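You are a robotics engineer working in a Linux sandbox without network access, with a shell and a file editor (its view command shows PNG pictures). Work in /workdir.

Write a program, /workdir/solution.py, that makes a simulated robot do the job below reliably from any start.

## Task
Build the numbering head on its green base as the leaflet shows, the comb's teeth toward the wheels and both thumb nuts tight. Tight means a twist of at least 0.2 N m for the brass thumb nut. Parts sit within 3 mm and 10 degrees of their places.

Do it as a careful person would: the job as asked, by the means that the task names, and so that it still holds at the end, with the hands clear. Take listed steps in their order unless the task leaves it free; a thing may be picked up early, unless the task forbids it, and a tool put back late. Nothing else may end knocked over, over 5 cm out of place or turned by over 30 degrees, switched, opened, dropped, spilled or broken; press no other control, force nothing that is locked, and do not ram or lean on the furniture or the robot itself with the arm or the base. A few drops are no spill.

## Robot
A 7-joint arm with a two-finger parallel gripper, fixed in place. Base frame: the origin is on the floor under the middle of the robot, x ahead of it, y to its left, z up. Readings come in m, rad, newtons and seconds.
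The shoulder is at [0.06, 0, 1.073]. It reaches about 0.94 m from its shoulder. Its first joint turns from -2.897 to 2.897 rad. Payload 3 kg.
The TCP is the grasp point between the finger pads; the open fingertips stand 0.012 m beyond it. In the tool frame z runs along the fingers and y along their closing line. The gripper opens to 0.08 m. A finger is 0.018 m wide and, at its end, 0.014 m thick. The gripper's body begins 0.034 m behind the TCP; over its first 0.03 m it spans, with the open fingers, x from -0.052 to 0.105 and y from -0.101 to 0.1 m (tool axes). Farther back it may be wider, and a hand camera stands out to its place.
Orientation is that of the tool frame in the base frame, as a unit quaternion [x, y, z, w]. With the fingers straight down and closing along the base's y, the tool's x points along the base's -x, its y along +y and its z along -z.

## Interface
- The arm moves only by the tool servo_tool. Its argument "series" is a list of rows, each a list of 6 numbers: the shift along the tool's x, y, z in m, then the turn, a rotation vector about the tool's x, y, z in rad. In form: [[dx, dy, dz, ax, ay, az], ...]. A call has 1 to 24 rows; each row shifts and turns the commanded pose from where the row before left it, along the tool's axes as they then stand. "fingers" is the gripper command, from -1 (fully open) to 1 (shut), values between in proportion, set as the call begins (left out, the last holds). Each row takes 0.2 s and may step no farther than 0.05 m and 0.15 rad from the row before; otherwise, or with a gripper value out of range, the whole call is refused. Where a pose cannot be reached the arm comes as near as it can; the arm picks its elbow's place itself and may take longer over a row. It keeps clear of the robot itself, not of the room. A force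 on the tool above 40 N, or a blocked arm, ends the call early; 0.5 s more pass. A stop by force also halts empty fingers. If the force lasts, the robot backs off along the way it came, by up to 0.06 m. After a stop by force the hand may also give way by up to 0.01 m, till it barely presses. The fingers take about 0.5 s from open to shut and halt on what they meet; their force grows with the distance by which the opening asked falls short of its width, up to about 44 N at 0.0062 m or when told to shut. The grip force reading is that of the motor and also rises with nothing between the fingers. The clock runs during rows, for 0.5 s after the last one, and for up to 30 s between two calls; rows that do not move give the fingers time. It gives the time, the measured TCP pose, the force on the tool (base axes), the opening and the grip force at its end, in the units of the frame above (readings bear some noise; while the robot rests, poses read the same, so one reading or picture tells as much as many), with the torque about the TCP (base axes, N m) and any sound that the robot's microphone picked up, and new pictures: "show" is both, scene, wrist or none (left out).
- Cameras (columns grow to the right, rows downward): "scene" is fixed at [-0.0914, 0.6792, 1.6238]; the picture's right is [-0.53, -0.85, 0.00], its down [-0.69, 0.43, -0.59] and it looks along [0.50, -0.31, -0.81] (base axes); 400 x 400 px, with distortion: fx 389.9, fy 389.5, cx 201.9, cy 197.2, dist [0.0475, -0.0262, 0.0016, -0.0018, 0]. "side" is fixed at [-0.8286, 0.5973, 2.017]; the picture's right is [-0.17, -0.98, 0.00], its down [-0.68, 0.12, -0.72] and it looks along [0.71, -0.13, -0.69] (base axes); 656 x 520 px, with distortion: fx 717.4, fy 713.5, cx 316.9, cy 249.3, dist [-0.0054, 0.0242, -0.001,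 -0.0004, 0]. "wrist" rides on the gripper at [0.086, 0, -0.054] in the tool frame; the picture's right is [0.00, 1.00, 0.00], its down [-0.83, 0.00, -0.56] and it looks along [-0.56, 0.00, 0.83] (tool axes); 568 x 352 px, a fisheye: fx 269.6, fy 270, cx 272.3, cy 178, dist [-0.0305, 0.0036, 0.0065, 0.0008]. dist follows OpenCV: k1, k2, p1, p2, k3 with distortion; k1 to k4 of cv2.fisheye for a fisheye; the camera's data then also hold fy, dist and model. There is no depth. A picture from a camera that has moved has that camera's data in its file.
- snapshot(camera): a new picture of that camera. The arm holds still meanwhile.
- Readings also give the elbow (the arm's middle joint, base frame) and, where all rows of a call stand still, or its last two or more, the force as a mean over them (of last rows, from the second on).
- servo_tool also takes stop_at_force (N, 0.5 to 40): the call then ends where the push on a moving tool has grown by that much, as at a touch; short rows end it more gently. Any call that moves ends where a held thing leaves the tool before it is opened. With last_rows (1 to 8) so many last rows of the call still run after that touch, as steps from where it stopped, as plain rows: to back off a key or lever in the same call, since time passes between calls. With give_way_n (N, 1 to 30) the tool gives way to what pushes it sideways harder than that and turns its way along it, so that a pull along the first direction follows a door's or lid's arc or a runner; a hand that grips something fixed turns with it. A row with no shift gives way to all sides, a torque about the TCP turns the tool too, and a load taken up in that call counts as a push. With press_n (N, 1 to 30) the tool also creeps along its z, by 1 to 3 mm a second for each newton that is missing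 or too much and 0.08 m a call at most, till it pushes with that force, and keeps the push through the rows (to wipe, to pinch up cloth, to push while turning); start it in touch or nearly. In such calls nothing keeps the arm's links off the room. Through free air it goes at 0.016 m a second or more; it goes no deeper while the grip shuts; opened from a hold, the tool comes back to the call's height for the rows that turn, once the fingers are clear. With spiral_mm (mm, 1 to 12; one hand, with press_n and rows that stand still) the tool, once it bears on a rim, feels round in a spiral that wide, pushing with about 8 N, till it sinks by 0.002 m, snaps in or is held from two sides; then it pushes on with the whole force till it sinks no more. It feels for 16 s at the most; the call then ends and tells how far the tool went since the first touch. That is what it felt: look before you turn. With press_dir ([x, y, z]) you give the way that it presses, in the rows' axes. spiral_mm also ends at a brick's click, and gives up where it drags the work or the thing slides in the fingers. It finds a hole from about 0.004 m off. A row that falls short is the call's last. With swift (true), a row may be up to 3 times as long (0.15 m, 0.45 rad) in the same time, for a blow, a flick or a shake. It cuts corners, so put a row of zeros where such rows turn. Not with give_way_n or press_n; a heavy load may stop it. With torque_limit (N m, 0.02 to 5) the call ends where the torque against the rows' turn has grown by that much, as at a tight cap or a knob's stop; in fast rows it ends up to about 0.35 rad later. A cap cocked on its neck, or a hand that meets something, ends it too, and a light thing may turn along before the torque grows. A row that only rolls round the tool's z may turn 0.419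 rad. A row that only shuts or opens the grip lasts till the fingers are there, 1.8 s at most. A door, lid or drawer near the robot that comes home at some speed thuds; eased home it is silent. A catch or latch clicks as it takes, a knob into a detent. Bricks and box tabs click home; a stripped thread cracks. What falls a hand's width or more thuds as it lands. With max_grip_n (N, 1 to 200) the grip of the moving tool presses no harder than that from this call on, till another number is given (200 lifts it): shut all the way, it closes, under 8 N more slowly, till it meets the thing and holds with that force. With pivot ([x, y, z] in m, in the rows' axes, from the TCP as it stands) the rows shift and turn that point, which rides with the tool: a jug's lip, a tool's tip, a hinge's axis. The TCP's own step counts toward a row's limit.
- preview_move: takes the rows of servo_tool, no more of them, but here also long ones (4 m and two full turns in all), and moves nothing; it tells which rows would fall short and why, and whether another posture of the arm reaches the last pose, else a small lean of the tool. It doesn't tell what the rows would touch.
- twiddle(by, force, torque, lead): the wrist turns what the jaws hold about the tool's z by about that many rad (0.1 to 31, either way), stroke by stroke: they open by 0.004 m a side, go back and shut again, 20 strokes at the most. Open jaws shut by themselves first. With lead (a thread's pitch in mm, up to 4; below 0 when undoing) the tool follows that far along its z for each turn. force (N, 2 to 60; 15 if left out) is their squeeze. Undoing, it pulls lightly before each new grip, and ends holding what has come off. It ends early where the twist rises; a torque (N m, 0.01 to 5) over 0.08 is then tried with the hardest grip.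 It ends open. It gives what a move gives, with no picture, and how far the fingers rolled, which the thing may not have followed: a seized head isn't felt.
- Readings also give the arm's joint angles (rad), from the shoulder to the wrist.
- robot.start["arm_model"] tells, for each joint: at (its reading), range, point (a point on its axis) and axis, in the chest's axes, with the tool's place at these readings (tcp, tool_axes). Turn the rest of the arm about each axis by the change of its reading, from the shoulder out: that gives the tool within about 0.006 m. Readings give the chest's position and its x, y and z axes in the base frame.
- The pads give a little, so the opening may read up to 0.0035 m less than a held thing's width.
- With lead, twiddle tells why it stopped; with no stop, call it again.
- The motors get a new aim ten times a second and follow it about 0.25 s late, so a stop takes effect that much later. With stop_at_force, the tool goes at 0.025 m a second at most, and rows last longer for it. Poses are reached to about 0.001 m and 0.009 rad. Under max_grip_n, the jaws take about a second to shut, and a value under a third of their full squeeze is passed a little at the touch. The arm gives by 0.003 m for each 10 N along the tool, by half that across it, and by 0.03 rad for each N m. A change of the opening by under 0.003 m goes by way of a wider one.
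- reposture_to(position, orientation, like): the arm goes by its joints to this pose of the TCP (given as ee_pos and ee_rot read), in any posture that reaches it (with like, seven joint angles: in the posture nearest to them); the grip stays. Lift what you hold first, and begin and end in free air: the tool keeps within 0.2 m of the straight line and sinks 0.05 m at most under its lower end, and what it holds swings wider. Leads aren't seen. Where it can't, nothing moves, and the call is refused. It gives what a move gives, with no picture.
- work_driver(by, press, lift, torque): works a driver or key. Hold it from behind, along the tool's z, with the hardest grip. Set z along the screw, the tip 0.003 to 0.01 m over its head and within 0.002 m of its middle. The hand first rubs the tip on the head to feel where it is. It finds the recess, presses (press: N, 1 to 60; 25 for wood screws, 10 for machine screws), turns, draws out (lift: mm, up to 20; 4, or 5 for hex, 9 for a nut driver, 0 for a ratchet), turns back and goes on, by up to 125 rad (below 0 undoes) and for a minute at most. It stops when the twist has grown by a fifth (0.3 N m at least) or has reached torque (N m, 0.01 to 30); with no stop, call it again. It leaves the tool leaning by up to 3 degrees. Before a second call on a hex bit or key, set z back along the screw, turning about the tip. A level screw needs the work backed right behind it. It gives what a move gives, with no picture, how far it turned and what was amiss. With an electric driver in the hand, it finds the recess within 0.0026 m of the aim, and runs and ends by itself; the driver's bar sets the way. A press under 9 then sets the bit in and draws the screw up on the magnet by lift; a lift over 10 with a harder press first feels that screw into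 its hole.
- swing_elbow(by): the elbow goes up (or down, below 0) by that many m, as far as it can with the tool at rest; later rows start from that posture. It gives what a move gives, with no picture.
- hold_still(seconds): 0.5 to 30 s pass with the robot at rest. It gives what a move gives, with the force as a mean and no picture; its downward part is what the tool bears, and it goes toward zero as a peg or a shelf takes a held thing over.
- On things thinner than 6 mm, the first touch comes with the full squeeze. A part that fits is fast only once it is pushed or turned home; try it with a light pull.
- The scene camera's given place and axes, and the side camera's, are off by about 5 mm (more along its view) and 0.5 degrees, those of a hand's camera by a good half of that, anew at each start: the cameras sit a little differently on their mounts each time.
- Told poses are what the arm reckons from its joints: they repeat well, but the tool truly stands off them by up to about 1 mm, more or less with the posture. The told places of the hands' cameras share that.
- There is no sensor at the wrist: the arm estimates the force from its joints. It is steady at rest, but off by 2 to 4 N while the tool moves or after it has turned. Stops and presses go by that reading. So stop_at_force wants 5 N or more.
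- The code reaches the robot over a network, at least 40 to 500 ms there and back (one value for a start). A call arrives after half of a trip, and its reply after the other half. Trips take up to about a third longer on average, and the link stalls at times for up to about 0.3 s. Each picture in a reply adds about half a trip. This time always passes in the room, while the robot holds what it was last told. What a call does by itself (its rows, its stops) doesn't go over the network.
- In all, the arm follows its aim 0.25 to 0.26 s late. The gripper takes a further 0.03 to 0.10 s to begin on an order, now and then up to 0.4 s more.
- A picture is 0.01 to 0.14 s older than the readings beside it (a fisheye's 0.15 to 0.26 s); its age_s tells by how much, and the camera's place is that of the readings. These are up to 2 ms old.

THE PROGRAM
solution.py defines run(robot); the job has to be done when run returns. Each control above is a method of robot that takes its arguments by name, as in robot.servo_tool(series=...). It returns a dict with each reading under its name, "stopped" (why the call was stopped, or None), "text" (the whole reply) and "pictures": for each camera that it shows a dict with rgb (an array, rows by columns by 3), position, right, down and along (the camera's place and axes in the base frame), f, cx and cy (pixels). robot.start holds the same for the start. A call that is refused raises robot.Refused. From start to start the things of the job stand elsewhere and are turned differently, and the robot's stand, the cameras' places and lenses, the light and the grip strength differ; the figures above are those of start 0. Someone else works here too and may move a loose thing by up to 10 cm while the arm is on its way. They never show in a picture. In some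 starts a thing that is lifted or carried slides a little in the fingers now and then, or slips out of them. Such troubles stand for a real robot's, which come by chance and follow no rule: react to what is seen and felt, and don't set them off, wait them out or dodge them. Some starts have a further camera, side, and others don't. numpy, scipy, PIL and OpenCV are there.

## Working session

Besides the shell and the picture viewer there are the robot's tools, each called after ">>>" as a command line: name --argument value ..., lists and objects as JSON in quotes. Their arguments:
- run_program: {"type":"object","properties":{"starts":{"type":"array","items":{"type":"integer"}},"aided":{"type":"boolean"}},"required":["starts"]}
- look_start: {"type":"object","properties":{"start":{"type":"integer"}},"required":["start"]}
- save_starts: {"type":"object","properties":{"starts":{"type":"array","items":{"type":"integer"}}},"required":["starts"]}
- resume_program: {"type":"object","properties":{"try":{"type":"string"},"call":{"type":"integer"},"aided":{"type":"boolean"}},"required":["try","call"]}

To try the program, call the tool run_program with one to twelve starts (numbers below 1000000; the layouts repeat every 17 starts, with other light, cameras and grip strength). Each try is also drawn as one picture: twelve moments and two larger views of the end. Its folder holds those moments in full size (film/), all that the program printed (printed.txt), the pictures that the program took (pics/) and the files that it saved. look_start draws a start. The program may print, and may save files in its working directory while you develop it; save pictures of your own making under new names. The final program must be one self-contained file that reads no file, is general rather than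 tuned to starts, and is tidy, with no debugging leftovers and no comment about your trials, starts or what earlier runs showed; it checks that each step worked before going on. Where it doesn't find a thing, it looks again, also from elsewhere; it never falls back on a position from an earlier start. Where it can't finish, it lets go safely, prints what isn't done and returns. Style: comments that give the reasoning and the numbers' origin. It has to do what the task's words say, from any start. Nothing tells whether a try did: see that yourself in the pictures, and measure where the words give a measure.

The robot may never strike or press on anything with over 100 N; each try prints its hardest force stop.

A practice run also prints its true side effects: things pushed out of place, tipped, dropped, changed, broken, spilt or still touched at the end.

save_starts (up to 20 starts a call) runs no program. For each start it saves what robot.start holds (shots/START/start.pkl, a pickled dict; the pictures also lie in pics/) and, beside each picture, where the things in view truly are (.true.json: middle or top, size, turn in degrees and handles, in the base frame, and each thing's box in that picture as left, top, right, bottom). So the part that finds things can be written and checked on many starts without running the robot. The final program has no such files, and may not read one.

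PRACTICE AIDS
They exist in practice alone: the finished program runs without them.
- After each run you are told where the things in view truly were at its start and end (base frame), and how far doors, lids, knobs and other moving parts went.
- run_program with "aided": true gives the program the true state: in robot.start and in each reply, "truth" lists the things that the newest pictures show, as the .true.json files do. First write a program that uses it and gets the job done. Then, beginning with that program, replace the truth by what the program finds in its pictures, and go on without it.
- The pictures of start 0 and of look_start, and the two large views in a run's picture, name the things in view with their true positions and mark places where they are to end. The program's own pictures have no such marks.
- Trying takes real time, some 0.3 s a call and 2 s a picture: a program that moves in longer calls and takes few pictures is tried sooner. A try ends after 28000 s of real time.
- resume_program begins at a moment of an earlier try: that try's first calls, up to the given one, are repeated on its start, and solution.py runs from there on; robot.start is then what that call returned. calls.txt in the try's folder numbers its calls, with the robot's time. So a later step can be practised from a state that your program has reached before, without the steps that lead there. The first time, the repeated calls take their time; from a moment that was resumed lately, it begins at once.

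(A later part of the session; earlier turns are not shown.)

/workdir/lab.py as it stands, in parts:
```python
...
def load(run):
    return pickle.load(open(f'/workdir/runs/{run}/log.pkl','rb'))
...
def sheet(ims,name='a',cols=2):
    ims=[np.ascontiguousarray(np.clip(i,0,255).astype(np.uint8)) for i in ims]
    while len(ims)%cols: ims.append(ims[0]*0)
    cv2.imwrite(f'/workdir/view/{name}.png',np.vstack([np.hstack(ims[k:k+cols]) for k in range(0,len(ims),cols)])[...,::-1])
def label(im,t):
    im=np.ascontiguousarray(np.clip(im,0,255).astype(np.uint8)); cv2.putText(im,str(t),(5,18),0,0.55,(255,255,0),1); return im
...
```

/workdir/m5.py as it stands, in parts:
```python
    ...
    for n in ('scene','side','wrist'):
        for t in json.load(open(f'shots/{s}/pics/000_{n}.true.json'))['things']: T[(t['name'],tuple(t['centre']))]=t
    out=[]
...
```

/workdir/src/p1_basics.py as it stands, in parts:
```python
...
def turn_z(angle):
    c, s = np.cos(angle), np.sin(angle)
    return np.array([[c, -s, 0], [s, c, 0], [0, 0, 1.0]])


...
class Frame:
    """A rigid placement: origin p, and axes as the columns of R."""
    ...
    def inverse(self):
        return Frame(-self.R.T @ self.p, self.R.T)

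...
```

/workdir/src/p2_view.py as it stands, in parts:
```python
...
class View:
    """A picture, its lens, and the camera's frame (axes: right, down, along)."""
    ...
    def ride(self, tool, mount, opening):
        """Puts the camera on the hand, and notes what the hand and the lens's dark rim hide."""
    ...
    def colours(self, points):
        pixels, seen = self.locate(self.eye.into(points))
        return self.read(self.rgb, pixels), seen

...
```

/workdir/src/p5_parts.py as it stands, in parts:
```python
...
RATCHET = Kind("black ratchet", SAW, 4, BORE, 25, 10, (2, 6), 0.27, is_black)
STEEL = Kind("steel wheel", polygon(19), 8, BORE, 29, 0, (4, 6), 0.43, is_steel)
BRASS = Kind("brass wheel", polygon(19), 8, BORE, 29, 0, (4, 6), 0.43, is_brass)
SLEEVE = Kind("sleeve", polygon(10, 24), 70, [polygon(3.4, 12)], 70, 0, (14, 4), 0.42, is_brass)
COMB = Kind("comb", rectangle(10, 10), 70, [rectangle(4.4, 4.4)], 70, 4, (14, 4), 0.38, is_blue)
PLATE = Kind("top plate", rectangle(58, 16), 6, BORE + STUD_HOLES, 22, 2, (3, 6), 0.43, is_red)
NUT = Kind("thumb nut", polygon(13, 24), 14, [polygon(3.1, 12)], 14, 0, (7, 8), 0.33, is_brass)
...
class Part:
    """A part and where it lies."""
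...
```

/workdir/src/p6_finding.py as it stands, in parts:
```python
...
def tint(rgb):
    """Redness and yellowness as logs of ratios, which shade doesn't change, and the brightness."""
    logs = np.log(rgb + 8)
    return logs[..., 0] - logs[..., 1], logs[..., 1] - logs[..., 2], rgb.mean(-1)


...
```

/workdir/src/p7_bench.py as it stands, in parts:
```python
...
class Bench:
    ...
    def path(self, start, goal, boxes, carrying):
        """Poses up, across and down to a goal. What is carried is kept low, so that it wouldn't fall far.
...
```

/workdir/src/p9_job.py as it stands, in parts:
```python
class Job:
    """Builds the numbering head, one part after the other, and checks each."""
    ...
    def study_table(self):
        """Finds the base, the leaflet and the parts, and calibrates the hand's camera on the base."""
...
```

```bash
cd /workdir; cat solution.py | sed -n 1530,1830p
```

```text
        """Lowers the open fingers to a part, slowly at the end, and shuts them to hold it as planned."""
        arm, kind, pose = self.arm, load.kind, frame @ load.frame.inverse()
        heights = arm.aim.p[2] - pose.p[2] - 5 * MM, 4 * MM, 2 * MM, MM, 0
        arm.go(*map(pose.raised, heights), step=0.005, stop_at_force=9)
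        if np.linalg.norm(arm.pose.p - pose.p) > 3 * MM:
            raise Trouble("the fingers met something on the way down")
        if not kind.tall and lowest(pose, hand_boxes(0)) > frame.out([0, 0, -kind.pinch[0]])[2] - 2 * MM:
            # The fingertips hardly get down a thin rim, so they feel for what it lies on. They keep
            # just clear of that and shut slowly: their rubber would catch on it and flip the part.
            arm.go(pose.raised(-6 * MM), step=0.002, stop_at_force=6)
            arm.go(arm.pose.raised(0.6 * MM))
            arm.grip(0, force=7)
        arm.grip(0)
        if not load.width - 6 * MM < arm.opening < load.width + 3 * MM:
            raise Trouble("the fingers didn't close on it")
        # Along their closing line the fingers centre it; otherwise it stays where it lay.
        held = arm.pose.inverse() @ frame
        self.load = Load(kind, held.moved([0, load.frame.p[1] - held.p[1], 0]), load.width)

    def free_spot(self, away_from=None):
        """A point on the bare table, well within reach and as far from everything as can be."""
        bench = self.bench
        grid = top_grid(Frame(at_height(bench.base.p, bench.table)), 0.3, 0.3, 0.01)
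        samples = [view.colours(grid) for view in self.first_views]
        bare = np.any([seen for _, seen in samples], 0)
        for rgb, seen in samples:
            shade = np.dstack(tint(rgb)[:2])
            bare &= ~seen | (np.linalg.norm(shade - np.median(shade[seen], 0), axis=2) < 0.15)
        spots = grid[cv2.erode(np.uint8(bare), np.ones((9, 9))) > 0]
        spots = [spot for spot in spots if 0.38 < flat_distance(spot, self.arm.shoulder) < 0.7
                 and (away_from is None or flat_distance(spot, away_from.middle) > HAND_SPAN)]
        if not spots:
            raise Trouble("there is no free spot on the table")
        things = bench.obstacles()[::3]
        return max(spots, key=lambda spot: bench.openness(spot, things) - 0.05 * flat_distance(spot, bench.base.p))

    # Putting it down

    def load_bottom(self, pose):
        return pose.out(self.load.points)[:, 2].min()

    def bring(self, spot=None):
        """Takes the load to just over its post, or over a spot, and looks how it is held now.

        Gives the pose at which to let it go; None if, as it is held, there is none."""
        arm, bench, load = self.arm, self.bench, self.load
        top, base_known = bench.table + 10 * MM if spot else bench.tips, bool(spot)
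        for _ in range(4):
            goal = spot or self.goal
            _, pose = bench.release(load, goal, 2.2 if load.kind is NUT and not spot else None)
            if pose is None:
                return None
            self.travel(pose.raised(top + 14 * MM - self.load_bottom(pose)))
            view = arm.look()
            score, held = fit_in_hand(load.kind, load.frame, view)
            if score < 0.2:
                return pose if spot else None
            if not spot and not follow_base([view], bench, [Part(load.kind, arm.pose @ held)]) and not base_known:
                views = self.overview(bench.base)
                self.find_base_again([view.behind([Part(load.kind, view.tool @ held)]) for view in views])
                base_known = True
                continue
            better = (spot or self.goal) @ goal.inverse() @ pose @ load.frame @ held.inverse()
            change, load.frame = pose.inverse() @ better, held
            if np.linalg.norm(change.p) < 3 * MM and np.hypot(*rotvec(change.R)[:2]) < 0.06:
                return better
        return pose if spot else None

    def lower(self, pose, top, force=8):
        """Lines the load up just over a height, and lowers it to a pose till it meets something."""
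        self.arm.go(pose.raised(max(top + 5 * MM - self.load_bottom(pose), 0)), step=0.01, still=1)
        arrived = self.arm.go(pose, step=0.005, stop_at_force=force)
        self.check_load()
        return arrived

    def let_go(self):
        """Opens the fingers and lifts them over the posts' tips."""
        arm = self.arm
        arm.grip((self.load or NUT).width + RELEASE)
        self.load = None
        self.rise(max(self.bench.tips + 20 * MM - lowest(arm.aim, hand_boxes(arm.opening)), 25 * MM))

    def set_down(self, spot):
        """Leaves the load on the table, to take a new grip on it, and looks how it has come to rest."""
        kind = self.load.kind
        pose = self.bring(spot) or self.bring(Frame(spot.p, (self.arm.pose @ self.load.frame).R))
        if pose is None:
            raise Trouble("it can't be set down as it is held")
        self.lower(pose.raised(-MM), self.bench.table, force=6)
        middle = self.arm.pose.out(self.load.middle)
        self.let_go()
        self.find_again(kind, middle)

    def depth(self):
        """How far the load reaches below the posts' tips."""
        return self.bench.tips - self.load_bottom(self.arm.pose)

    def thread(self, kind):
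        """Slips the load over its post, as far as the hand can follow it."""
        for nudge in NUDGES:
            pose = self.bring()
            if pose is None:
                break
            pose = pose.moved(nudge)
            arrived = self.lower(pose, self.bench.tips, force=6 if kind is NUT else 8)
            if kind is NUT:
                entered = self.start_nut(pose)
            elif kind.tall:
                entered = arrived or self.feel_in(pose)
            else:
                entered = arrived or self.depth() > 9 * MM
            if entered:
                return
            self.rise(max(self.depth(), 0) + 12 * MM)
        self.set_down(Frame(self.free_spot()))
        raise Trouble("it doesn't go over its post as it was held")

    def feel_in(self, pose):
        """Feels over the shoulder 14 mm down a side post, on which the sleeve and the comb have hardly any play."""
        arm = self.arm
        down = (arm.pose.R.T @ -UP).tolist()
        arm.take_over(self.robot.servo_tool(series=[STILL] * 2, press_n=8, spiral_mm=3, press_dir=down))
        self.check_load()
        if self.depth() < 24 * MM:
            return False
        arm.go(Frame(at_height(arm.aim.p, pose.p[2] + MM), arm.aim.R), step=0.005, stop_at_force=8)
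        return True

    # The thumb nuts

    def start_nut(self, pose):
        """Gives a nut that rests on its stud two thirds of a turn; a light pull tells if the thread has caught."""
        arm = self.arm
        axis, start = Frame(at_height((pose @ self.load.frame).p, 0)), Frame(at_height(pose.p, arm.pose.p[2]), pose.R)
        arm.go(*[axis.spun(-angle) @ axis.inverse() @ start for angle in np.arange(0.14, 4.3, 0.14)], press_n=5)
        arm.take_over(arm.now)
        self.check_load()
        low = arm.pose
        arm.go(low.raised(8 * MM), step=0.002, stop_at_force=6)
        caught = arm.pose.p[2] - low.p[2] < 2 * MM
        self.check_load()
        if caught:
            arm.go(low)
        return caught

    def reach_round_nut(self, frame):
        """Lowers the open fingers round a nut on its stud. Held off its middle, it would drag the base along."""
        arm = self.arm
        # From this yaw the last joint has room for a half turn.
        R = tool_axes(bearing(frame.p - arm.shoulder) + arm.mid_yaw + 0.4)
        self.travel(Frame(frame.p + 25 * MM * UP, R), NUT.width + RELEASE)
        if not arm.go(Frame(frame.p + MM * UP, R), step=0.005, stop_at_force=9):
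            raise Trouble("the fingers met something on the way down")

    def nut_holds(self):
        """Twists a nut with the full grip, and tells whether it stood still.

        The fingers slip round it only at about 0.3 N m. Then its twelve corners push them
        apart by 1.7 mm, once in 0.52 rad; while it turns along, their opening doesn't change."""
        arm, openings = self.arm, []
        arm.grip(0, force=28)
        for _ in range(6):
            arm.go(arm.aim.spun(0.11), still=1)
            openings.append(arm.opening)
        arm.grip(NUT.width + RELEASE)
        arm.go(arm.aim.spun(-0.66))
        return np.ptp(openings) > 0.7 * MM

    def tighten(self, frame):
        """Runs a started nut down its thread, of 1 mm pitch, till it sits on the plate and takes the twist."""
        arm, tight = self.arm, False
        for _ in range(8):
            self.straighten()
            self.reach_round_nut(frame)
            # Seen from above, a seated nut seems up to 2 mm too high.
            if frame.p[2] - self.goal.p[2] < 3 * MM:
                tight = self.nut_holds() and self.nut_holds()
            if not tight:
                arm.take_over(self.robot.twiddle(by=31, force=15, torque=0.15, lead=1.0))
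            self.let_go()
            frame = self.find_on_post(NUT)
            if frame is None:
                raise Trouble("it came off its stud")
            if tight and frame.p[2] - self.goal.p[2] < 3.5 * MM:
                return
            tight = False
        raise Trouble("it doesn't come tight")

    # The whole job

    def find_on_post(self, kind):
        """Looks for a part on its post, from its seat up; None if two more looks from other sides don't show it."""
        bench = self.bench
        for turned in (None, 0.0, 0.9):
            if turned is None:
                view = self.arm.look()
            else:
                view = self.look_at(self.goal.p, 0.2, facing_outward(self.arm, bench.base) + turned, 0.1)
            follow_base([view], bench, [Part(kind, self.goal)])
            seated = [self.goal.spun(spin) for spin in kind.spins()] if kind is RATCHET else [self.goal]
            heights = np.arange(0, bench.tips + kind.height - self.goal.p[2], 3 * MM)
            for rises in (heights[:4 if kind is NUT else 1], heights):
                guesses = [frame.raised(rise) for frame in seated for rise in rises]
                score, frame = best_fit(kind, [view], guesses, 0.5 * MM, 1.5 * MM, reaches=(3, 2, 1.5, 1.5))
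                if score > kind.least and has_colour(kind, [view], frame):
                    return frame
        return None

    def check_teeth(self, frame):
        """The comb's frame on its post, seen from that end of the base: teeth that miss the wheels show there."""
        base, out = self.bench.base, facing_outward(self.arm, self.bench.base)
        view = self.look_at(Part(COMB, frame).middle, 0.2, out + 1.2 * np.sign(wrap(bearing(-base.R[:, 0]) - out)), 0)
        view = view.behind(self.bench.built)
        return teeth_side(COMB, [view], best_fit(COMB, [view], [frame], 1.5 * MM, 0.5 * MM)[1], PLAIN_TEETH)

    def recover(self, kind):
        """Frees the hand after a trouble, and finds out where the part is; gives its frame if it is on its post."""
        arm, bench = self.arm, self.bench
        if not self.load:
            arm.grip(max(arm.opening, kind.width + RELEASE))
        self.rise(30 * MM)
        self.check_load()
        if self.load and (self.load.kind is not kind or self.load.width != kind.width):
            self.set_down(Frame(self.free_spot(), (arm.pose @ self.load.frame).R))
        known = sum(part.kind is kind for part in bench.loose)
        if self.load or known >= sum(needed is kind for needed, _ in self.steps):
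            return None
        on_post = self.find_on_post(kind) if flat_distance(arm.pose.p, self.goal.p) < 0.06 else None
        if on_post is None:
            self.search(kind)
        return on_post

    def install(self, kind):
        """Does one step, and takes it up again from where the part is when something goes wrong."""
        on_post, troubled = None, False
        self.bench.failed, self.empty_spots = [], []
        for _ in range(8):
            try:
                if troubled:
                    on_post = self.recover(kind)
                troubled = False
                if on_post is None:
                    if not self.load:
                        self.fetch(kind)
                    self.thread(kind)
                    self.let_go()
                    on_post = self.find_on_post(kind)
                if on_post is None:
                    raise Trouble("it isn't on its post")
                if kind is NUT:
                    return self.tighten(on_post)
                if kind is COMB:
                    on_post = self.check_teeth(on_post)
                # Seen from above, a seated part seems up to 1.5 mm too high, and a tall one up to 2.7 mm.
                seated = on_post.p[2] - self.goal.p[2] < (4 if kind.tall else 2.5) * MM
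                if seated and (kind is not COMB or on_post.R[:, 0] @ self.goal.R[:, 0] > 0.9):
                    return
                print(f"{kind.name}: {'its teeth point the wrong way' if seated else 'it has stuck above its seat'}")
                self.bench.loose.insert(0, Part(kind, on_post))
                on_post = None
            except Trouble as trouble:
                print(f"{kind.name}: {trouble}")
                troubled = True
        raise Lost(f"the {kind.name} can't be fitted")

    def build(self):
        while self.steps:
            kind = self.steps[0][0]
            self.install(kind)
            self.bench.built.append(Part(kind, self.goal))
            self.steps.pop(0)

    def withdraw(self):
        """Puts down what is still held, right where it is if need be, and lifts the hand clear."""
        if self.load:
            with contextlib.suppress(Trouble):
                self.set_down(Frame(self.free_spot()))
        if self.load:
            down = self.arm.aim.raised(self.bench.table - self.load_bottom(self.arm.aim))
            self.arm.go(down, step=0.003, stop_at_force=6)
            self.let_go()
        self.rise(0.08)


def run(robot):
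    job = Job(robot)
    try:
        job.prepare()
        job.build()
        print("The numbering head is built and both thumb nuts are tight.")
    except (Trouble, Lost, robot.Refused) as trouble:
        print(f"Stopped: {trouble}. Not fitted: {', '.join(kind.name for kind, _ in job.steps)}.")
    job.withdraw()
```

```bash
cd /workdir; cat lab.py; ls runs/032_start1014 runs/032_start1014/pics | head -40; cat runs/032_start1014/printed.txt; cat runs/032_start1006/printed.txt; head -40 runs/032_start1014/calls.txt; cat runs/032_start1014/pics/*001*json
```

```text
"""Offline helpers: load the source pieces and recorded tries."""
import pickle,glob,json,sys,time
for f in sorted(glob.glob('/workdir/src/p*.py')): exec(compile(open(f).read(),f,'exec'))
def load(run):
    return pickle.load(open(f'/workdir/runs/{run}/log.pkl','rb'))
def pose_of(r): return Frame(r['ee_pos'],Rotation.from_quat(r['ee_rot']).as_matrix())
def view_at(log,i,mount=None):
    j=i
    while 'ee_pos' not in log[j][2]: j-=1
    v=View(log[i][2]['pictures']['wrist'])
    if mount is None: mount=pose_of(log[0][2]).inverse()@View(log[0][2]['pictures']['wrist']).eye
    v.mount=mount; v.opening=log[j][2]['opening']; v.ride(pose_of(log[j][2]),mount,v.opening)
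    return v
def sheet(ims,name='a',cols=2):
    ims=[np.ascontiguousarray(np.clip(i,0,255).astype(np.uint8)) for i in ims]
    while len(ims)%cols: ims.append(ims[0]*0)
    cv2.imwrite(f'/workdir/view/{name}.png',np.vstack([np.hstack(ims[k:k+cols]) for k in range(0,len(ims),cols)])[...,::-1])
def label(im,t):
    im=np.ascontiguousarray(np.clip(im,0,255).astype(np.uint8)); cv2.putText(im,str(t),(5,18),0,0.55,(255,255,0),1); return im
R9=[f'009_start{s}' for s in (1,2,3,6,7,8,11,12,15,19,25,27)]

def overlay(view,shape,frame,zoom=4,half=None,text=''):
    pts,px,n=draw(shape,view,view.eye.inverse()@frame)
    c=px.mean(0) if len(px) else view.centre
    half=half or 50
    M=np.float32([[zoom,0,(half-c[0])*zoom],[0,zoom,(half-c[1])*zoom]])
    im=cv2.warpAffine(view.rgb,M,(int(2*half*zoom),)*2,flags=cv2.INTER_CUBIC)
    im=label(255*(np.clip(im,0,255)/255)**0.75,text)
    for p in px: cv2.circle(im,tuple(np.round((p*zoom+M[:,2])*8).astype(int).tolist()),8,(0,255,0),-1,cv2.LINE_AA,3)
    return im
np.set_printoptions(linewidth=200,suppress=True,precision=2)
LOG=NOTE=STOCK=SAVE=NUTYAW=lambda *a:None
ERR=lambda *a:''
def calls(log,a,b,B=None):
    for i in range(a,min(b,len(log))):
        n,k,r=log[i]
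        if 'ee_pos' not in r: print(i,n); continue
        p=np.array(r['ee_pos']); p=B.into(p) if B else p
        print(i,n[:5],len(k.get('series',[])),{x:(round(y,2) if isinstance(y,float) else y) for x,y in k.items() if x!='series'},'t',r['t'],(p*1e3).round(1),'F',r['wrist_force'],'T',r['torque'],'op',r['opening'],(r['stopped'] or '')[:38],r.get('sound') or '')
def state(notes,call=10**9):
    s=[n for n in notes if n[1]=='state' and n[0]<=call][-1][2]
    return Frame(*s['base']),Frame(*s['mount']),s
class Rb: pass
def job_at(run,call):
    log,notes=load(run); B,M,s=state(notes,call)
    rb=Rb(); rb.start=log[0][2]; job=Job(rb); arm=job.arm; arm.mount=M
    arm.take_over([r for _,_,r in log[:call+1] if 'ee_pos' in r][-1])
    b=job.bench=Bench.__new__(Bench); b.__dict__.update({k:v for k,v in s.items() if k in('fixed',)}); b.failed=[]
    b.arm,b.base=arm,B; b.table,b.tips=B.p[2]-BASE_HEIGHT,B.p[2]+POST_TIP
    kinds={k.name:k for k,_ in STEPS}
    job.first_views=job.views=[view_at(log,i,M) for i in [i for i,c in enumerate(log) if c[0]=='snapshot'][1:4]]
    b.loose=[Part(kinds[n],Frame(*f)) for n,f in s['loose']]
    job.steps=STEPS[16-s['steps']:]; b.built=[Part(k,B@p) for k,p in STEPS[:16-s['steps']]]
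    return job,log,notes
runs/032_start1014:
calls.txt
film
film.png
pics
printed.txt
solution.py

runs/032_start1014/pics:
000_scene.json
000_scene.png
000_side.json
000_side.png
000_wrist.json
000_wrist.png
002_wrist.json
002_wrist.png
005_wrist.json
005_wrist.png
007_wrist.json
007_wrist.png
010_wrist.json
010_wrist.png
013_wrist.json
013_wrist.png
015_wrist.json
015_wrist.png
018_wrist.json
018_wrist.png
020_wrist.json
020_wrist.png
023_wrist.json
023_wrist.png
027_wrist.json
027_wrist.png
030_wrist.json
030_wrist.png
033_wrist.json
033_wrist.png
037_wrist.json
steel wheel: it isn't on its post
steel wheel: it has stuck above its seat
steel wheel: it has stuck above its seat
steel wheel: it has stuck above its seat
steel wheel: it is no longer where it was
steel wheel: it has stuck above its seat
steel wheel: it is no longer where it was
steel wheel: it has stuck above its seat
Stopped: the steel wheel can't be fitted. Not fitted: steel wheel, black ratchet, steel wheel, brass wheel, sleeve, comb, top plate, thumb nut, thumb nut.
black ratchet: it isn't on its post
black ratchet: the black ratchet didn't stay where it was left
brass wheel: it is no longer where it was
brass wheel: it is no longer where it was
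Stopped: no brass wheel is to be seen on the table. Not fitted: brass wheel, sleeve, comb, top plate, thumb nut, thumb nut.
1 3.8 s servo_tool
2 4.1 s snapshot
3 6.6 s servo_tool
4 6.9 s snapshot
5 9.4 s servo_tool
6 9.7 s snapshot
7 12.2 s servo_tool
8 12.4 s snapshot
9 19.2 s servo_tool
10 19.4 s snapshot
11 23.5 s servo_tool
12 23.7 s snapshot
13 26.2 s servo_tool
14 26.5 s snapshot
15 30.2 s servo_tool
16 30.4 s snapshot
17 33.3 s servo_tool
18 33.6 s snapshot
19 44.7 s servo_tool
20 45.9 s servo_tool
21 46.1 s snapshot
22 50.9 s servo_tool
23 51.1 s snapshot
24 56.0 s servo_tool
25 56.3 s snapshot
26 62.0 s servo_tool
27 64.8 s servo_tool
28 65.0 s snapshot
29 68.4 s servo_tool
30 68.6 s snapshot
31 71.3 s servo_tool
32 71.6 s snapshot
33 77.5 s servo_tool
34 77.8 s snapshot
35 80.5 s servo_tool
36 81.8 s servo_tool
37 83.0 s servo_tool
38 86.4 s servo_tool
39 86.6 s snapshot
40 88.0 s servo_toolcat: 'runs/032_start1014/pics/*001*json': No such file or directory
```

```bash
cd /workdir; cat k15.py; cat dev/rec.py; cat ed.py; cat build.py
```

```text
from lab import *
# overview finds: supports of true and false candidates
for d in sorted(glob.glob('runs/0[123][05680]*/log.pkl')):
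    run=d.split('/')[1]
    if run[:3] not in('026','028','030'): continue
    job,log,notes=job_at(run,30); b=job.bench
    st=[n for n in notes if n[1]=='state'][0][2]
    out=[]
    for kind in (RATCHET,STEEL,BRASS,SLEEVE,COMB,PLATE,NUT):
        true=[f[0] for n,f in st['first'] if n==kind.name]
        sc=[]
        LOG=lambda *a:sc.append(-a[2]) if a[0]=='  found' else None
        import lab; lab.LOG=LOG
        F=find_parts(kind,job.views,b)
        ok=[min(np.linalg.norm(p.frame.p-t) for t in true)<0.005 for p in F]
        out.append('%s %d/%d %.2f'%(kind.name[:5],sum(ok),len(true),min([s for s,o in zip(sc[0],ok) if o],default=0))+''.join(' !%.2f'%s for s,o in zip(sc[0],ok) if not o))
    print(run[9:],' | '.join(out))


import pickle as _pickle, time as _time
np.set_printoptions(linewidth=200, suppress=True, precision=2)
QUICK = False
class _Rec:
    def __init__(s, robot):
        s._r = robot; s.start = robot.start; s.Refused = robot.Refused; s.log = [('start', {}, robot.start)]; s.notes=[]
        s.truth = robot.start.get('truth')
        s.known = []; s.tcp = np.zeros(3); s.base = None; s.watch()
    def watch(s):
        for t in s.truth or []:
            c = np.array(t['centre'])
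            if np.linalg.norm(c - s.tcp) < 0.045 or (s.base is not None and flat_distance(c, s.base) < 0.05 and t['tilt'] < 5): continue
            if not any(k['name'] == t['name'] and np.linalg.norm(c - k['centre']) < 0.003 for k in s.known):
                s.known.append(t)
                if len(s.log) > 18: LOG('   NEW', t['name'], c * 1e3, 'yaw', t['yaw'], 'tilt', t['tilt'], 'call', len(s.log) - 1)
    def __getattr__(s, name):
        f = getattr(s._r, name)
        def call(**k):
            r = f(**k); s.log.append((name, k, r))
            if r.get('truth'): s.truth = r['truth']
            if 'ee_pos' in r: s.tcp = np.array(r['ee_pos'])
            if name == 'snapshot': s.watch()
            if r.get('sound'): LOG('   sound', r['sound'], 'call', len(s.log)-1)
            return r
        return call
def NOTE(*a): REC.notes.append((len(REC.log)-1,)+tuple((x.p,x.R) if isinstance(x,Frame) else x for x in a))
def LOG(*a):
    with open('dev.txt','a') as f: print(*a,file=f)
_KN={'ratchet':RATCHET,'steel':STEEL,'letter':BRASS,'sleeve':SLEEVE,'comb':COMB,'plate':PLATE,'nut':NUT}
def ERR(kind,frame):
    T=[t for t in REC.truth or [] if any(n in t['name'] and k is kind for n,k in _KN.items())]
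    if not T: return ''
    c=frame.out([0.006*(kind is COMB),0,-kind.height/2]); t=min(T,key=lambda t:np.linalg.norm(c-t['centre']))
    return 'err %s tilt %s'%(((c-t['centre'])*1e3).round(1),t['tilt'])+(' dyaw %.0f'%np.degrees(wrap(bearing(frame.R[:,0])-np.radians(t['yaw']))) if kind.flat_sides else '')
def STOCK(bench): LOG('stock',[(p.kind.name[-5:],*(p.middle*1e3).round().astype(int).tolist()) for p in bench.loose])
def NUTYAW():
    T=[t for t in REC.truth or [] if 'nut' in t['name'] and flat_distance(t['centre'],REC.tcp)<0.02]
    return [(t['centre'][2],t['yaw']) for t in T]
def SAVE(job):
    REC.base=job.bench.base.p
    F=lambda f:(f.p,f.R); b=job.bench
    REC.notes.append((len(REC.log)-1,'state',dict(mount=F(job.arm.mount),base=F(b.base),fixed=b.fixed,first=[(p.kind.name,F(p.frame)) for p in job.first_parts],steps=len(job.steps),loose=[(p.kind.name,F(p.frame)) for p in b.loose])))
_run = run
def run(robot):
    global REC
    REC = _Rec(robot)
    try: _run(REC)
    except (Exception, SystemExit) as e:
        import traceback; LOG(traceback.format_exc()); print('CRASH', repr(e))
    finally:
        LOG('END t',[r['t'] for _,_,r in REC.log if 't' in r][-1],'cpu %.0f'%_time.process_time())
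        _pickle.dump((REC.log, REC.notes), open('log.pkl', 'wb'))
def sub(f,a,b,n=1):
    f='/workdir/'+f
    s=open(f).read(); assert s.count(a)>=1,(f,a); assert n==0 or s.count(a)==n,(f,a,s.count(a)); open(f,'w').write(s.replace(a,b))
def cut(f,a,b,new):
    """Replaces from the start of a up to the start of b (None: the end)."""
    f='/workdir/'+f
    s=open(f).read(); assert s.count(a)==1,(f,a,s.count(a)); i=s.index(a); j=len(s) if b is None else s.index(b,i+1)
    open(f,'w').write(s[:i]+new+s[j:])
"""python3 build.py [dev|quick|final] [extra files]: joins src/p*.py into solution.py."""
import sys,glob
mode=sys.argv[1]
text=''.join(open(f).read() for f in sorted(glob.glob('/workdir/src/p*.py')))
if mode=='final':
    text=''.join(l for l in text.splitlines(True) if '#DEV' not in l)
else:
    text+=''.join(open(f).read() for f in sys.argv[2:])
    rec=open('/workdir/dev/rec.py').read()
    text+=rec.replace('QUICK = False','QUICK = True') if mode=='quick' else rec
compile(text,'solution.py','exec')
open('/workdir/solution.py','w').write(text); print(len(text.splitlines()),'lines')
```

```bash
cd /workdir; cat runs/032_start1014/pics/005_wrist.json; cat > pv.py <<'E'
"""Views from the pics folder of a final-build run."""
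from lab import *
def pics(run): return sorted(glob.glob(f'/workdir/runs/{run}/pics/*_wrist.png'))
def pic(f):
    j=json.load(open(f[:-3]+'json')); j['rgb']=cv2.imread(f)[...,::-1]; return j
E
cat > g1.py <<'E'
from pv import *
ims=[]
for run in ('032_start1014','032_start1006'):
    for f in pics(run)[1:5]: ims.append(label(pic(f)['rgb'],run[9:]+' '+f[-13:-10]))
sheet([ims[i] for i in (0,4,1,5,2,6,3,7)])
E
python3 g1.py
```

```text
{"position": [0.4925, 0.2066, 1.0904], "right": [-0.6941, 0.7199, -0.0019], "down": [0.6983, 0.674, 0.2409], "along": [0.1746, 0.1658, -0.9706], "f": 269.6, "cx": 272.3, "cy": 178.0, "fy": 270.0, "dist": [-0.0305, 0.0036, 0.0065, 0.0008], "model": "fisheye", "age_s": 0.245}
```

View /workdir/view/a.png

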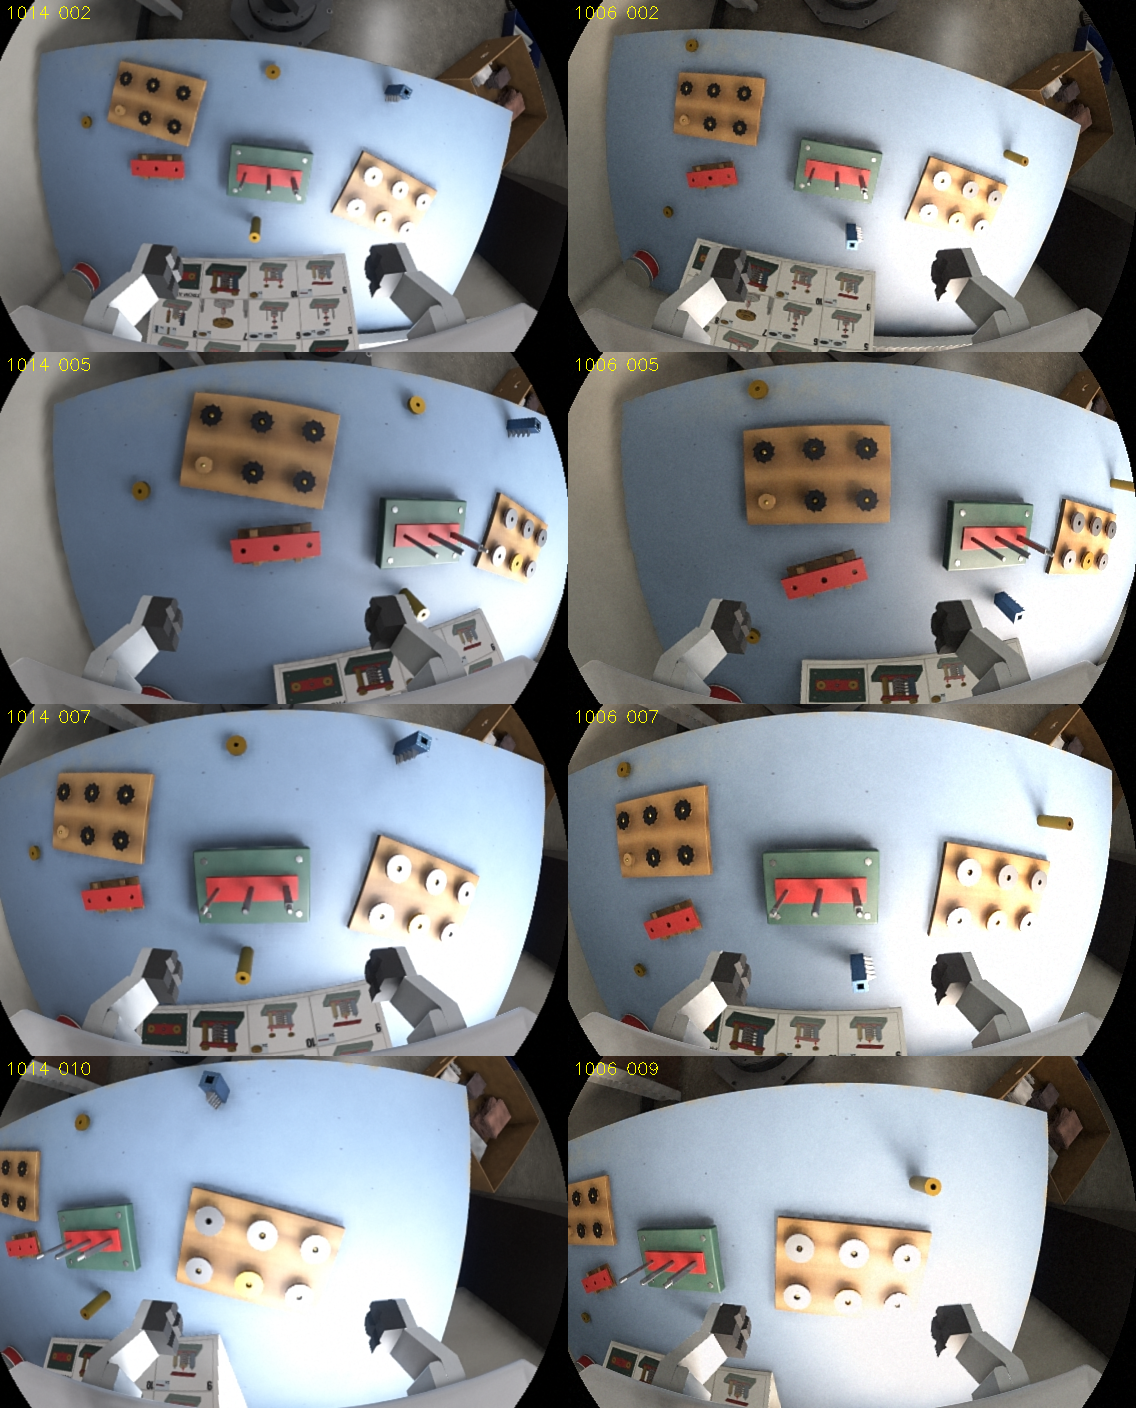

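```bash
cd /workdir; cat > pv.py <<'E'
"""Views from the pics folder of a final-build run, and an offline replay of the table study."""
from lab import *
import lab,os
def pics(run): return sorted(glob.glob(f'/workdir/runs/{run}/pics/*_wrist.png'))
def pic(f):
    j=json.load(open(f[:-3]+'json')); j['rgb']=cv2.imread(f)[...,::-1]; return j
START=load('030_start179')[0][0][2]
def mount0(run):
    s=int(run.split('start')[1])
    return None
class Replay:
    class Refused(Exception): pass
    def __init__(s,run):
        s.files=pics(run); s.i=0
        start=run.split('start')[1]
        s.start=pickle.load(open(f'/workdir/shots/{start}/start.pkl','rb')) if not os.path.exists(f'/workdir/runs/{run}/log.pkl') else load(run)[0][0][2]
def replay_job(run):
    rb=Replay(run); job=Job(rb); arm=job.arm; told=arm.mount
    def go(*goals,**k):
        arm.aim=goals[-1]; arm.now=dict(arm.now,ee_pos=goals[-1].p,ee_rot=Rotation.from_matrix(goals[-1].R).as_quat()); return True
    def look():
        rb.i+=1; v=View(pic(rb.files[rb.i])); tool=v.eye@told.inverse()
        v.file=rb.files[rb.i]
        return v.ride(tool,arm.mount,0.08)
    def at(i,opening=0.08):
        f=[f for f in rb.files if f.endswith('%03d_wrist.png'%i)][0]
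        v=View(pic(f)); return v.ride(v.eye@told.inverse(),arm.mount,opening)
    arm.go,arm.look,job.at=go,look,at
    job.travel=lambda goal,opening=0.08: go(goal)
    return job
E
ls shots | tr '\n' ' '; sed -n 1,60p src/p8_eyes.py | grep -n DEV; grep -c DEV src/*
```

```text
0 1 10 11 12 13 14 15 16 17 18 19 2 20 21 22 23 24 25 26 27 28 29 3 30 31 32 33 34 35 36 37 38 39 4 40 41 42 43 44 45 46 47 48 49 5 50 51 52 53 54 55 56 6 7 8 9 16:        LOG('base', score, base.p)  #DEV
51:    LOG('  found', kind.name, np.array(sorted(-s for s, _ in found)))  #DEV
src/p1_basics.py:0
src/p2_view.py:0
src/p3_shape.py:0
src/p4_arm.py:2
src/p5_parts.py:0
src/p6_finding.py:1
src/p6b_strays.py:1
src/p7_bench.py:0
src/p8_eyes.py:3
src/p9_job.py:29
```

>>> save_starts --starts '[1003,1004,1005,1006,1007,1008,1009,1010,1011,1012,1013,1014]'

```text
shots/1003: start.pkl, pics/000_scene.true.json, pics/000_wrist.true.json, pics/000_side.true.json
shots/1004: start.pkl, pics/000_scene.true.json, pics/000_wrist.true.json, pics/000_side.true.json
shots/1005: start.pkl, pics/000_scene.true.json, pics/000_wrist.true.json, pics/000_side.true.json
shots/1006: start.pkl, pics/000_scene.true.json, pics/000_wrist.true.json, pics/000_side.true.json
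shots/1007: start.pkl, pics/000_scene.true.json, pics/000_wrist.true.json, pics/000_side.true.json
shots/1008: start.pkl, pics/000_scene.true.json, pics/000_wrist.true.json, pics/000_side.true.json
shots/1009: start.pkl, pics/000_scene.true.json, pics/000_wrist.true.json, pics/000_side.true.json
shots/1010: start.pkl, pics/000_scene.true.json, pics/000_wrist.true.json, pics/000_side.true.json
shots/1011: start.pkl, pics/000_scene.true.json, pics/000_wrist.true.json, pics/000_side.true.json
shots/1012: start.pkl, pics/000_scene.true.json, pics/000_wrist.true.json, pics/000_side.true.json
shots/1013: start.pkl, pics/000_scene.true.json, pics/000_wrist.true.json, pics/000_side.true.json
shots/1014: start.pkl, pics/000_scene.true.json, pics/000_wrist.true.json, pics/000_side.true.json
```

```bash
cd /workdir; python3 -c "
import json
t=json.load(open('shots/1006/pics/000_side.true.json'))
print(type(t)); 
for x in (t if isinstance(t,list) else t['things']): print({k:v for k,v in x.items() if k in('name','centre','yaw')})
" | head -40
cat > g2.py <<'E'
from pv import *
import sys
out={}
for run in sys.argv[1:]:
    job=replay_job(run); t=time.time()
    job.overview_=job.overview
    try: job.study_table()
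    except Exception as e: print(run,'ERR',repr(e)); continue
    print(run,'%.0fs'%(time.time()-t),job.overviews,[(p.kind.name[:5],*(p.middle*1e3).round().astype(int).tolist()[:2]) for p in job.bench.loose if p.kind in(STEEL,BRASS)])
E
python3 g2.py 032_start1006 032_start1014 032_start1009
```

```text
<class 'dict'>
{'name': 'black ratchet', 'centre': [0.491, 0.319, 0.763], 'yaw': -45.0}
{'name': 'steel number wheel', 'centre': [0.192, 0.772, 0.765], 'yaw': -51.0}
{'name': 'black ratchet', 'centre': [0.536, 0.274, 0.763], 'yaw': -32.0}
{'name': 'steel number wheel', 'centre': [0.236, 0.717, 0.765], 'yaw': 21.0}
{'name': 'black ratchet', 'centre': [0.582, 0.229, 0.763], 'yaw': -19.0}
{'name': 'steel number wheel', 'centre': [0.28, 0.662, 0.765], 'yaw': 93.0}
{'name': 'black ratchet', 'centre': [0.536, 0.364, 0.763], 'yaw': -6.0}
{'name': 'steel number wheel', 'centre': [0.247, 0.815, 0.765], 'yaw': 165.0}
{'name': 'black ratchet', 'centre': [0.582, 0.319, 0.763], 'yaw': 7.0}
{'name': 'steel number wheel', 'centre': [0.334, 0.706, 0.765], 'yaw': -123.0}
{'name': 'brass letter wheel', 'centre': [0.291, 0.761, 0.765], 'yaw': -51.0}
{'name': 'blue pawl comb', 'centre': [0.48, 0.657, 0.775], 'yaw': 142.0}
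{'name': 'brass sleeve', 'centre': [0.113, 0.714, 0.775], 'yaw': -13.0}
{'name': 'red top plate', 'centre': [0.653, 0.401, 0.759], 'yaw': -29.0}
{'name': 'brass thumb nut', 'centre': [0.528, 0.158, 0.747], 'yaw': -17.0}
{'name': 'brass thumb nut', 'centre': [0.818, 0.392, 0.747], 'yaw': -128.0}
032_start1006 10s 2 [('steel', 280, 663), ('steel', 236, 718), ('steel', 335, 707), ('steel', 193, 772), ('steel', 247, 816), ('brass', 798, 399)]
032_start1014 10s 2 [('steel', 248, 554), ('steel', 215, 616), ('steel', 310, 587), ('steel', 276, 648), ('steel', 182, 678)]
032_start1009 10s 1 [('steel', 307, 584), ('steel', 263, 639), ('steel', 362, 628), ('steel', 220, 694), ('steel', 274, 737), ('brass', 318, 683)]
```

```bash
cd /workdir; cat > g3.py <<'E'
from pv import *
import sys
runs=[d.split('/')[-1] for d in sorted(glob.glob('runs/0*')) if d.split('/')[-1][:3] in sys.argv[1:]]
def truth(run):
    s=run.split('start')[1]
    if os.path.exists(f'shots/{s}'):
        T=[]
        for f in glob.glob(f'shots/{s}/pics/*.true.json'): T+=json.load(open(f))['things']
    else: T=[t for _,_,r in load(run)[0][:20] for t in r.get('truth') or []]
    U={}
    for t in T: U.setdefault((t['name'],tuple(np.round(t['centre'],2))),t)
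    return list(U.values())
for run in runs:
    if os.path.exists(f'cache/{run}.pkl'): continue
    job=replay_job(run); views=[]
    look=job.arm.look
    def rec():
        v=look(); views.append(v); return v
    job.arm.look=rec
    job.take_stock=lambda v:None
    try: job.study_table()
    except Exception as e:
        if job.bench is None: print(run,'ERR',repr(e)); continue
    F=lambda f:(f.p,f.R)
    pickle.dump(dict(truth=truth(run),mount=F(job.arm.mount),base=F(job.bench.base),fixed=job.bench.fixed,views=[(v.file,F(v.tool),F(v.eye)) for v in views]),open(f'cache/{run}.pkl','wb'))
    print(run,len(views))
E
mkdir -p cache; (python3 g3.py 032 026 > o0.txt 2>&1 & python3 g3.py 028 030 > o1.txt 2>&1; wait); cat o0.txt o1.txt
```

```text
026_start170 12
026_start180 12
026_start185 12
026_start186 12
032_start1003 12
032_start1004 12
032_start1005 12
032_start1006 12
032_start1007 12
032_start1008 12
032_start1009 12
032_start1010 12
032_start1011 12
032_start1012 12
032_start1013 12
032_start1014 12
028_start171 12
028_start172 12
028_start173 12
028_start174 12
028_start175 12
028_start176 12
028_start177 12
028_start178 12
030_start179 12
030_start181 12
030_start182 12
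030_start183 12
030_start184 12
030_start188 12
030_start191 12
030_start194 12
```

```bash
cd /workdir; cat >> pv.py <<'E'
def cached(run,n=9):
    c=pickle.load(open(f'/workdir/cache/{run}.pkl','rb')); M=Frame(*c['mount']); V=[]
    for f,tool,eye in c['views'][:n]:
        v=View(pic(f)).ride(Frame(*tool),M,0.08); v.eye=Frame(*eye); V.append(v)
    return c,V,Frame(*c['base'])
CACHED=[f.split('/')[-1][:-4] for f in sorted(glob.glob('/workdir/cache/*.pkl'))]
KN={'ratchet':RATCHET,'steel':STEEL,'letter':BRASS,'sleeve':SLEEVE,'comb':COMB,'plate':PLATE,'nut':NUT}
def true_parts(c):
    out=[]
    for t in c['truth']:
        for n,k in KN.items():
            if n in t['name'] and 'tray' not in t['name'] and 'rest' not in t['name'] and 'base' not in t['name']:
                R=turn_z(np.radians(t['yaw']))
                out.append(Part(k,Frame(np.array(t['centre'])+[0,0,k.height/2]-R[:,0]*0.006*(k is COMB),R)))
    return out
E
cat > g4.py <<'E'
from pv import *
for run in CACHED:
    c,V,B=cached(run); P=true_parts(c)
    line=run[9:].ljust(5)
    for kind in (BRASS,STEEL):
        rows=[]
        for p in [p for p in P if p.kind is kind]:
            r=[]
            for v in V[1:4]:
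                rgb,seen=v.colours(p.frame.out(kind.face))
                if seen.mean()>0.6: m=np.median(rgb[seen],0); r.append((*tint(m),m.max()))
                else: r.append((np.nan,)*4)
            rows.append(r)
        rows=np.array(rows)
        if not len(rows): continue
        if kind is BRASS: line+=' B '+' '.join('%5.2f/%5.2f/%3.0f'%(a[0],a[1],a[3]) for a in rows[0])
        else: line+=' | S y %5.2f..%5.2f r %5.2f..%5.2f br %3.0f..%3.0f n%d'%(np.nanmin(rows[...,1]),np.nanmax(rows[...,1]),np.nanmin(rows[...,0]),np.nanmax(rows[...,0]),np.nanmin(rows[...,2]),np.nanmax(rows[...,2]),len(rows))
    print(line)
E
python3 g4.py
```

```text
170   B  0.29/ 0.80/106  0.29/ 0.92/140  0.27/ 0.97/169 | S y  0.03.. 0.07 r  0.01.. 0.08 br 101..153 n5
180   B  0.29/ 0.82/133  0.28/ 0.93/172  0.25/ 0.97/254 | S y  0.04.. 0.06 r  0.02.. 0.05 br 117..201 n5
185   B  0.30/ 0.77/148  0.27/ 0.90/195  0.02/ 0.24/242 | S y  0.01.. 0.14 r  0.02.. 0.07 br 136..240 n5
186   B  0.24/ 0.82/112  0.24/ 0.92/145  0.22/ 0.92/175 | S y -0.02.. 0.04 r -0.03.. 0.00 br 105..159 n5
171   B  0.23/ 0.65/143  0.12/ 0.67/231 -0.01/ 0.37/224 | S y -0.03.. 0.05 r -0.05.. 0.02 br 108..223 n5
172   B  0.24/ 0.72/161  0.16/ 0.83/252  0.23/ 0.94/220 | S y  0.00.. 0.06 r -0.03.. 0.01 br 128..254 n5
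173   B  0.27/ 0.77/116  0.25/ 0.88/158  0.25/ 0.94/226 | S y  0.01.. 0.08 r -0.00.. 0.06 br  92..189 n5
174   B  0.23/ 0.68/143  0.19/ 0.81/179  0.22/ 0.87/211 | S y -0.04.. 0.05 r -0.05.. 0.04 br 112..248 n5
175   B  0.25/ 0.78/125  0.24/ 0.89/144  0.23/ 0.95/158 | S y -0.01.. 0.02 r -0.03.. 0.01 br 128..159 n5
176   B  0.33/ 0.77/145  0.28/ 0.89/208  0.29/ 0.96/210 | S y  0.01.. 0.06 r  0.02.. 0.09 br 105..185 n5
177   B  0.21/ 0.60/229 -0.00/ 0.17/255  0.04/ 0.61/255 | S y -0.02.. 0.03 r -0.03.. 0.03 br 134..255 n5
178   B  0.24/ 0.76/114  0.22/ 0.88/160  0.21/ 0.87/222 | S y -0.05.. 0.03 r -0.04.. 0.02 br 107..208 n5
179   B  0.28/ 0.86/136  0.27/ 0.99/165  0.25/ 1.02/217 | S y  0.05.. 0.10 r  0.00.. 0.05 br 124..177 n5
181   B  0.22/ 0.64/202  0.00/ 0.44/255  0.05/ 0.62/255 | S y -0.04.. 0.01 r -0.02.. 0.03 br 153..255 n5
182   B  0.22/ 0.58/123  0.19/ 0.67/202 -0.00/ 0.03/255 | S y -0.09.. 0.04 r -0.08.. 0.01 br 117..255 n5
183   B  0.32/ 0.81/105  0.31/ 0.92/132  0.29/ 0.95/156 | S y  0.01.. 0.06 r  0.02.. 0.08 br  92..137 n5
184   B  0.31/ 0.84/128  0.30/ 0.97/166  0.28/ 1.01/211 | S y  0.04.. 0.08 r  0.03.. 0.07 br 110..184 n5
188   B  0.28/ 0.73/174  0.07/ 0.60/255  0.03/ 0.31/241 | S y  0.03.. 0.12 r  0.03.. 0.10 br 115..247 n5
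191   B  0.27/ 0.71/147  0.22/ 0.86/179  0.00/ 0.05/255 | S y -0.02.. 0.06 r -0.01.. 0.07 br 109..255 n5
194   B  0.27/ 0.72/112  0.24/ 0.82/176  0.24/ 0.94/194 | S y  0.00.. 0.05 r -0.03.. 0.05 br  98..170 n5
1003  B  0.28/ 0.86/122  0.27/ 0.95/164  0.25/ 0.99/252 | S y  0.03.. 0.08 r -0.00.. 0.04 br 124..215 n5
1004  B  0.23/ 0.68/143  0.13/ 0.69/242  0.01/ 0.35/238 | S y -0.02.. 0.05 r -0.03.. 0.02 br 109..238 n5
1005  B  0.25/ 0.80/108  0.24/ 0.89/134  0.22/ 0.94/181 | S y -0.04.. 0.06 r -0.03.. 0.00 br 102..161 n5
1006  B  0.22/ 0.59/250  0.00/ 0.01/255  0.01/ 0.01/253 | S y -0.00.. 0.08 r  0.00.. 0.12 br 163..255 n5
1007  B  0.26/ 0.76/111  0.24/ 0.89/166  0.24/ 0.92/184 | S y -0.02.. 0.07 r -0.01.. 0.05 br  78..229 n5
1008  B  0.26/ 0.69/127  0.23/ 0.84/194  0.05/ 0.56/240 | S y  0.01.. 0.08 r -0.00.. 0.03 br 112..250 n5
1009  B  0.26/ 0.71/159  0.23/ 0.83/238  0.02/ 0.36/251 | S y -0.04.. 0.03 r -0.02.. 0.05 br 115..253 n5
1010  B  0.22/ 0.70/155  0.20/ 0.80/199  0.16/ 0.80/234 | S y -0.06..-0.02 r -0.05.. 0.01 br 114..218 n5
1011  B  0.25/ 0.81/ 91  0.24/ 0.90/122  0.22/ 0.96/198 | S y  0.01.. 0.07 r -0.04.. 0.03 br  84..198 n5
1012  B  0.30/ 0.67/124  0.31/ 0.82/124  0.29/ 0.90/148 | S y  0.00.. 0.09 r  0.02.. 0.05 br 107..132 n5
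1013  B  0.25/ 0.74/143  0.21/ 0.89/240  0.05/ 0.81/255 | S y  0.00.. 0.06 r -0.05.. 0.03 br 106..255 n5
1014  B  0.07/ 0.41/255  0.00/ 0.00/255  0.00/ 0.20/255 | S y -0.05.. 0.01 r -0.03.. 0.01 br 175..255 n5
```

```bash
cd /workdir; cat > g5.py <<'E'
from pv import *
run=sys.argv[1]; a,b=int(sys.argv[2]),int(sys.argv[3])
F=pics(run); print(len(F))
ims=[cv2.resize(label(pic(f)['rgb'],'%d %s'%(i,f[-13:-10])),None,fx=0.5,fy=0.5,interpolation=cv2.INTER_AREA) for i,f in enumerate(F) if a<=i<b]
sheet(ims,cols=5)
E
python3 g5.py 032_start1006 16 66
```

```text
118
```

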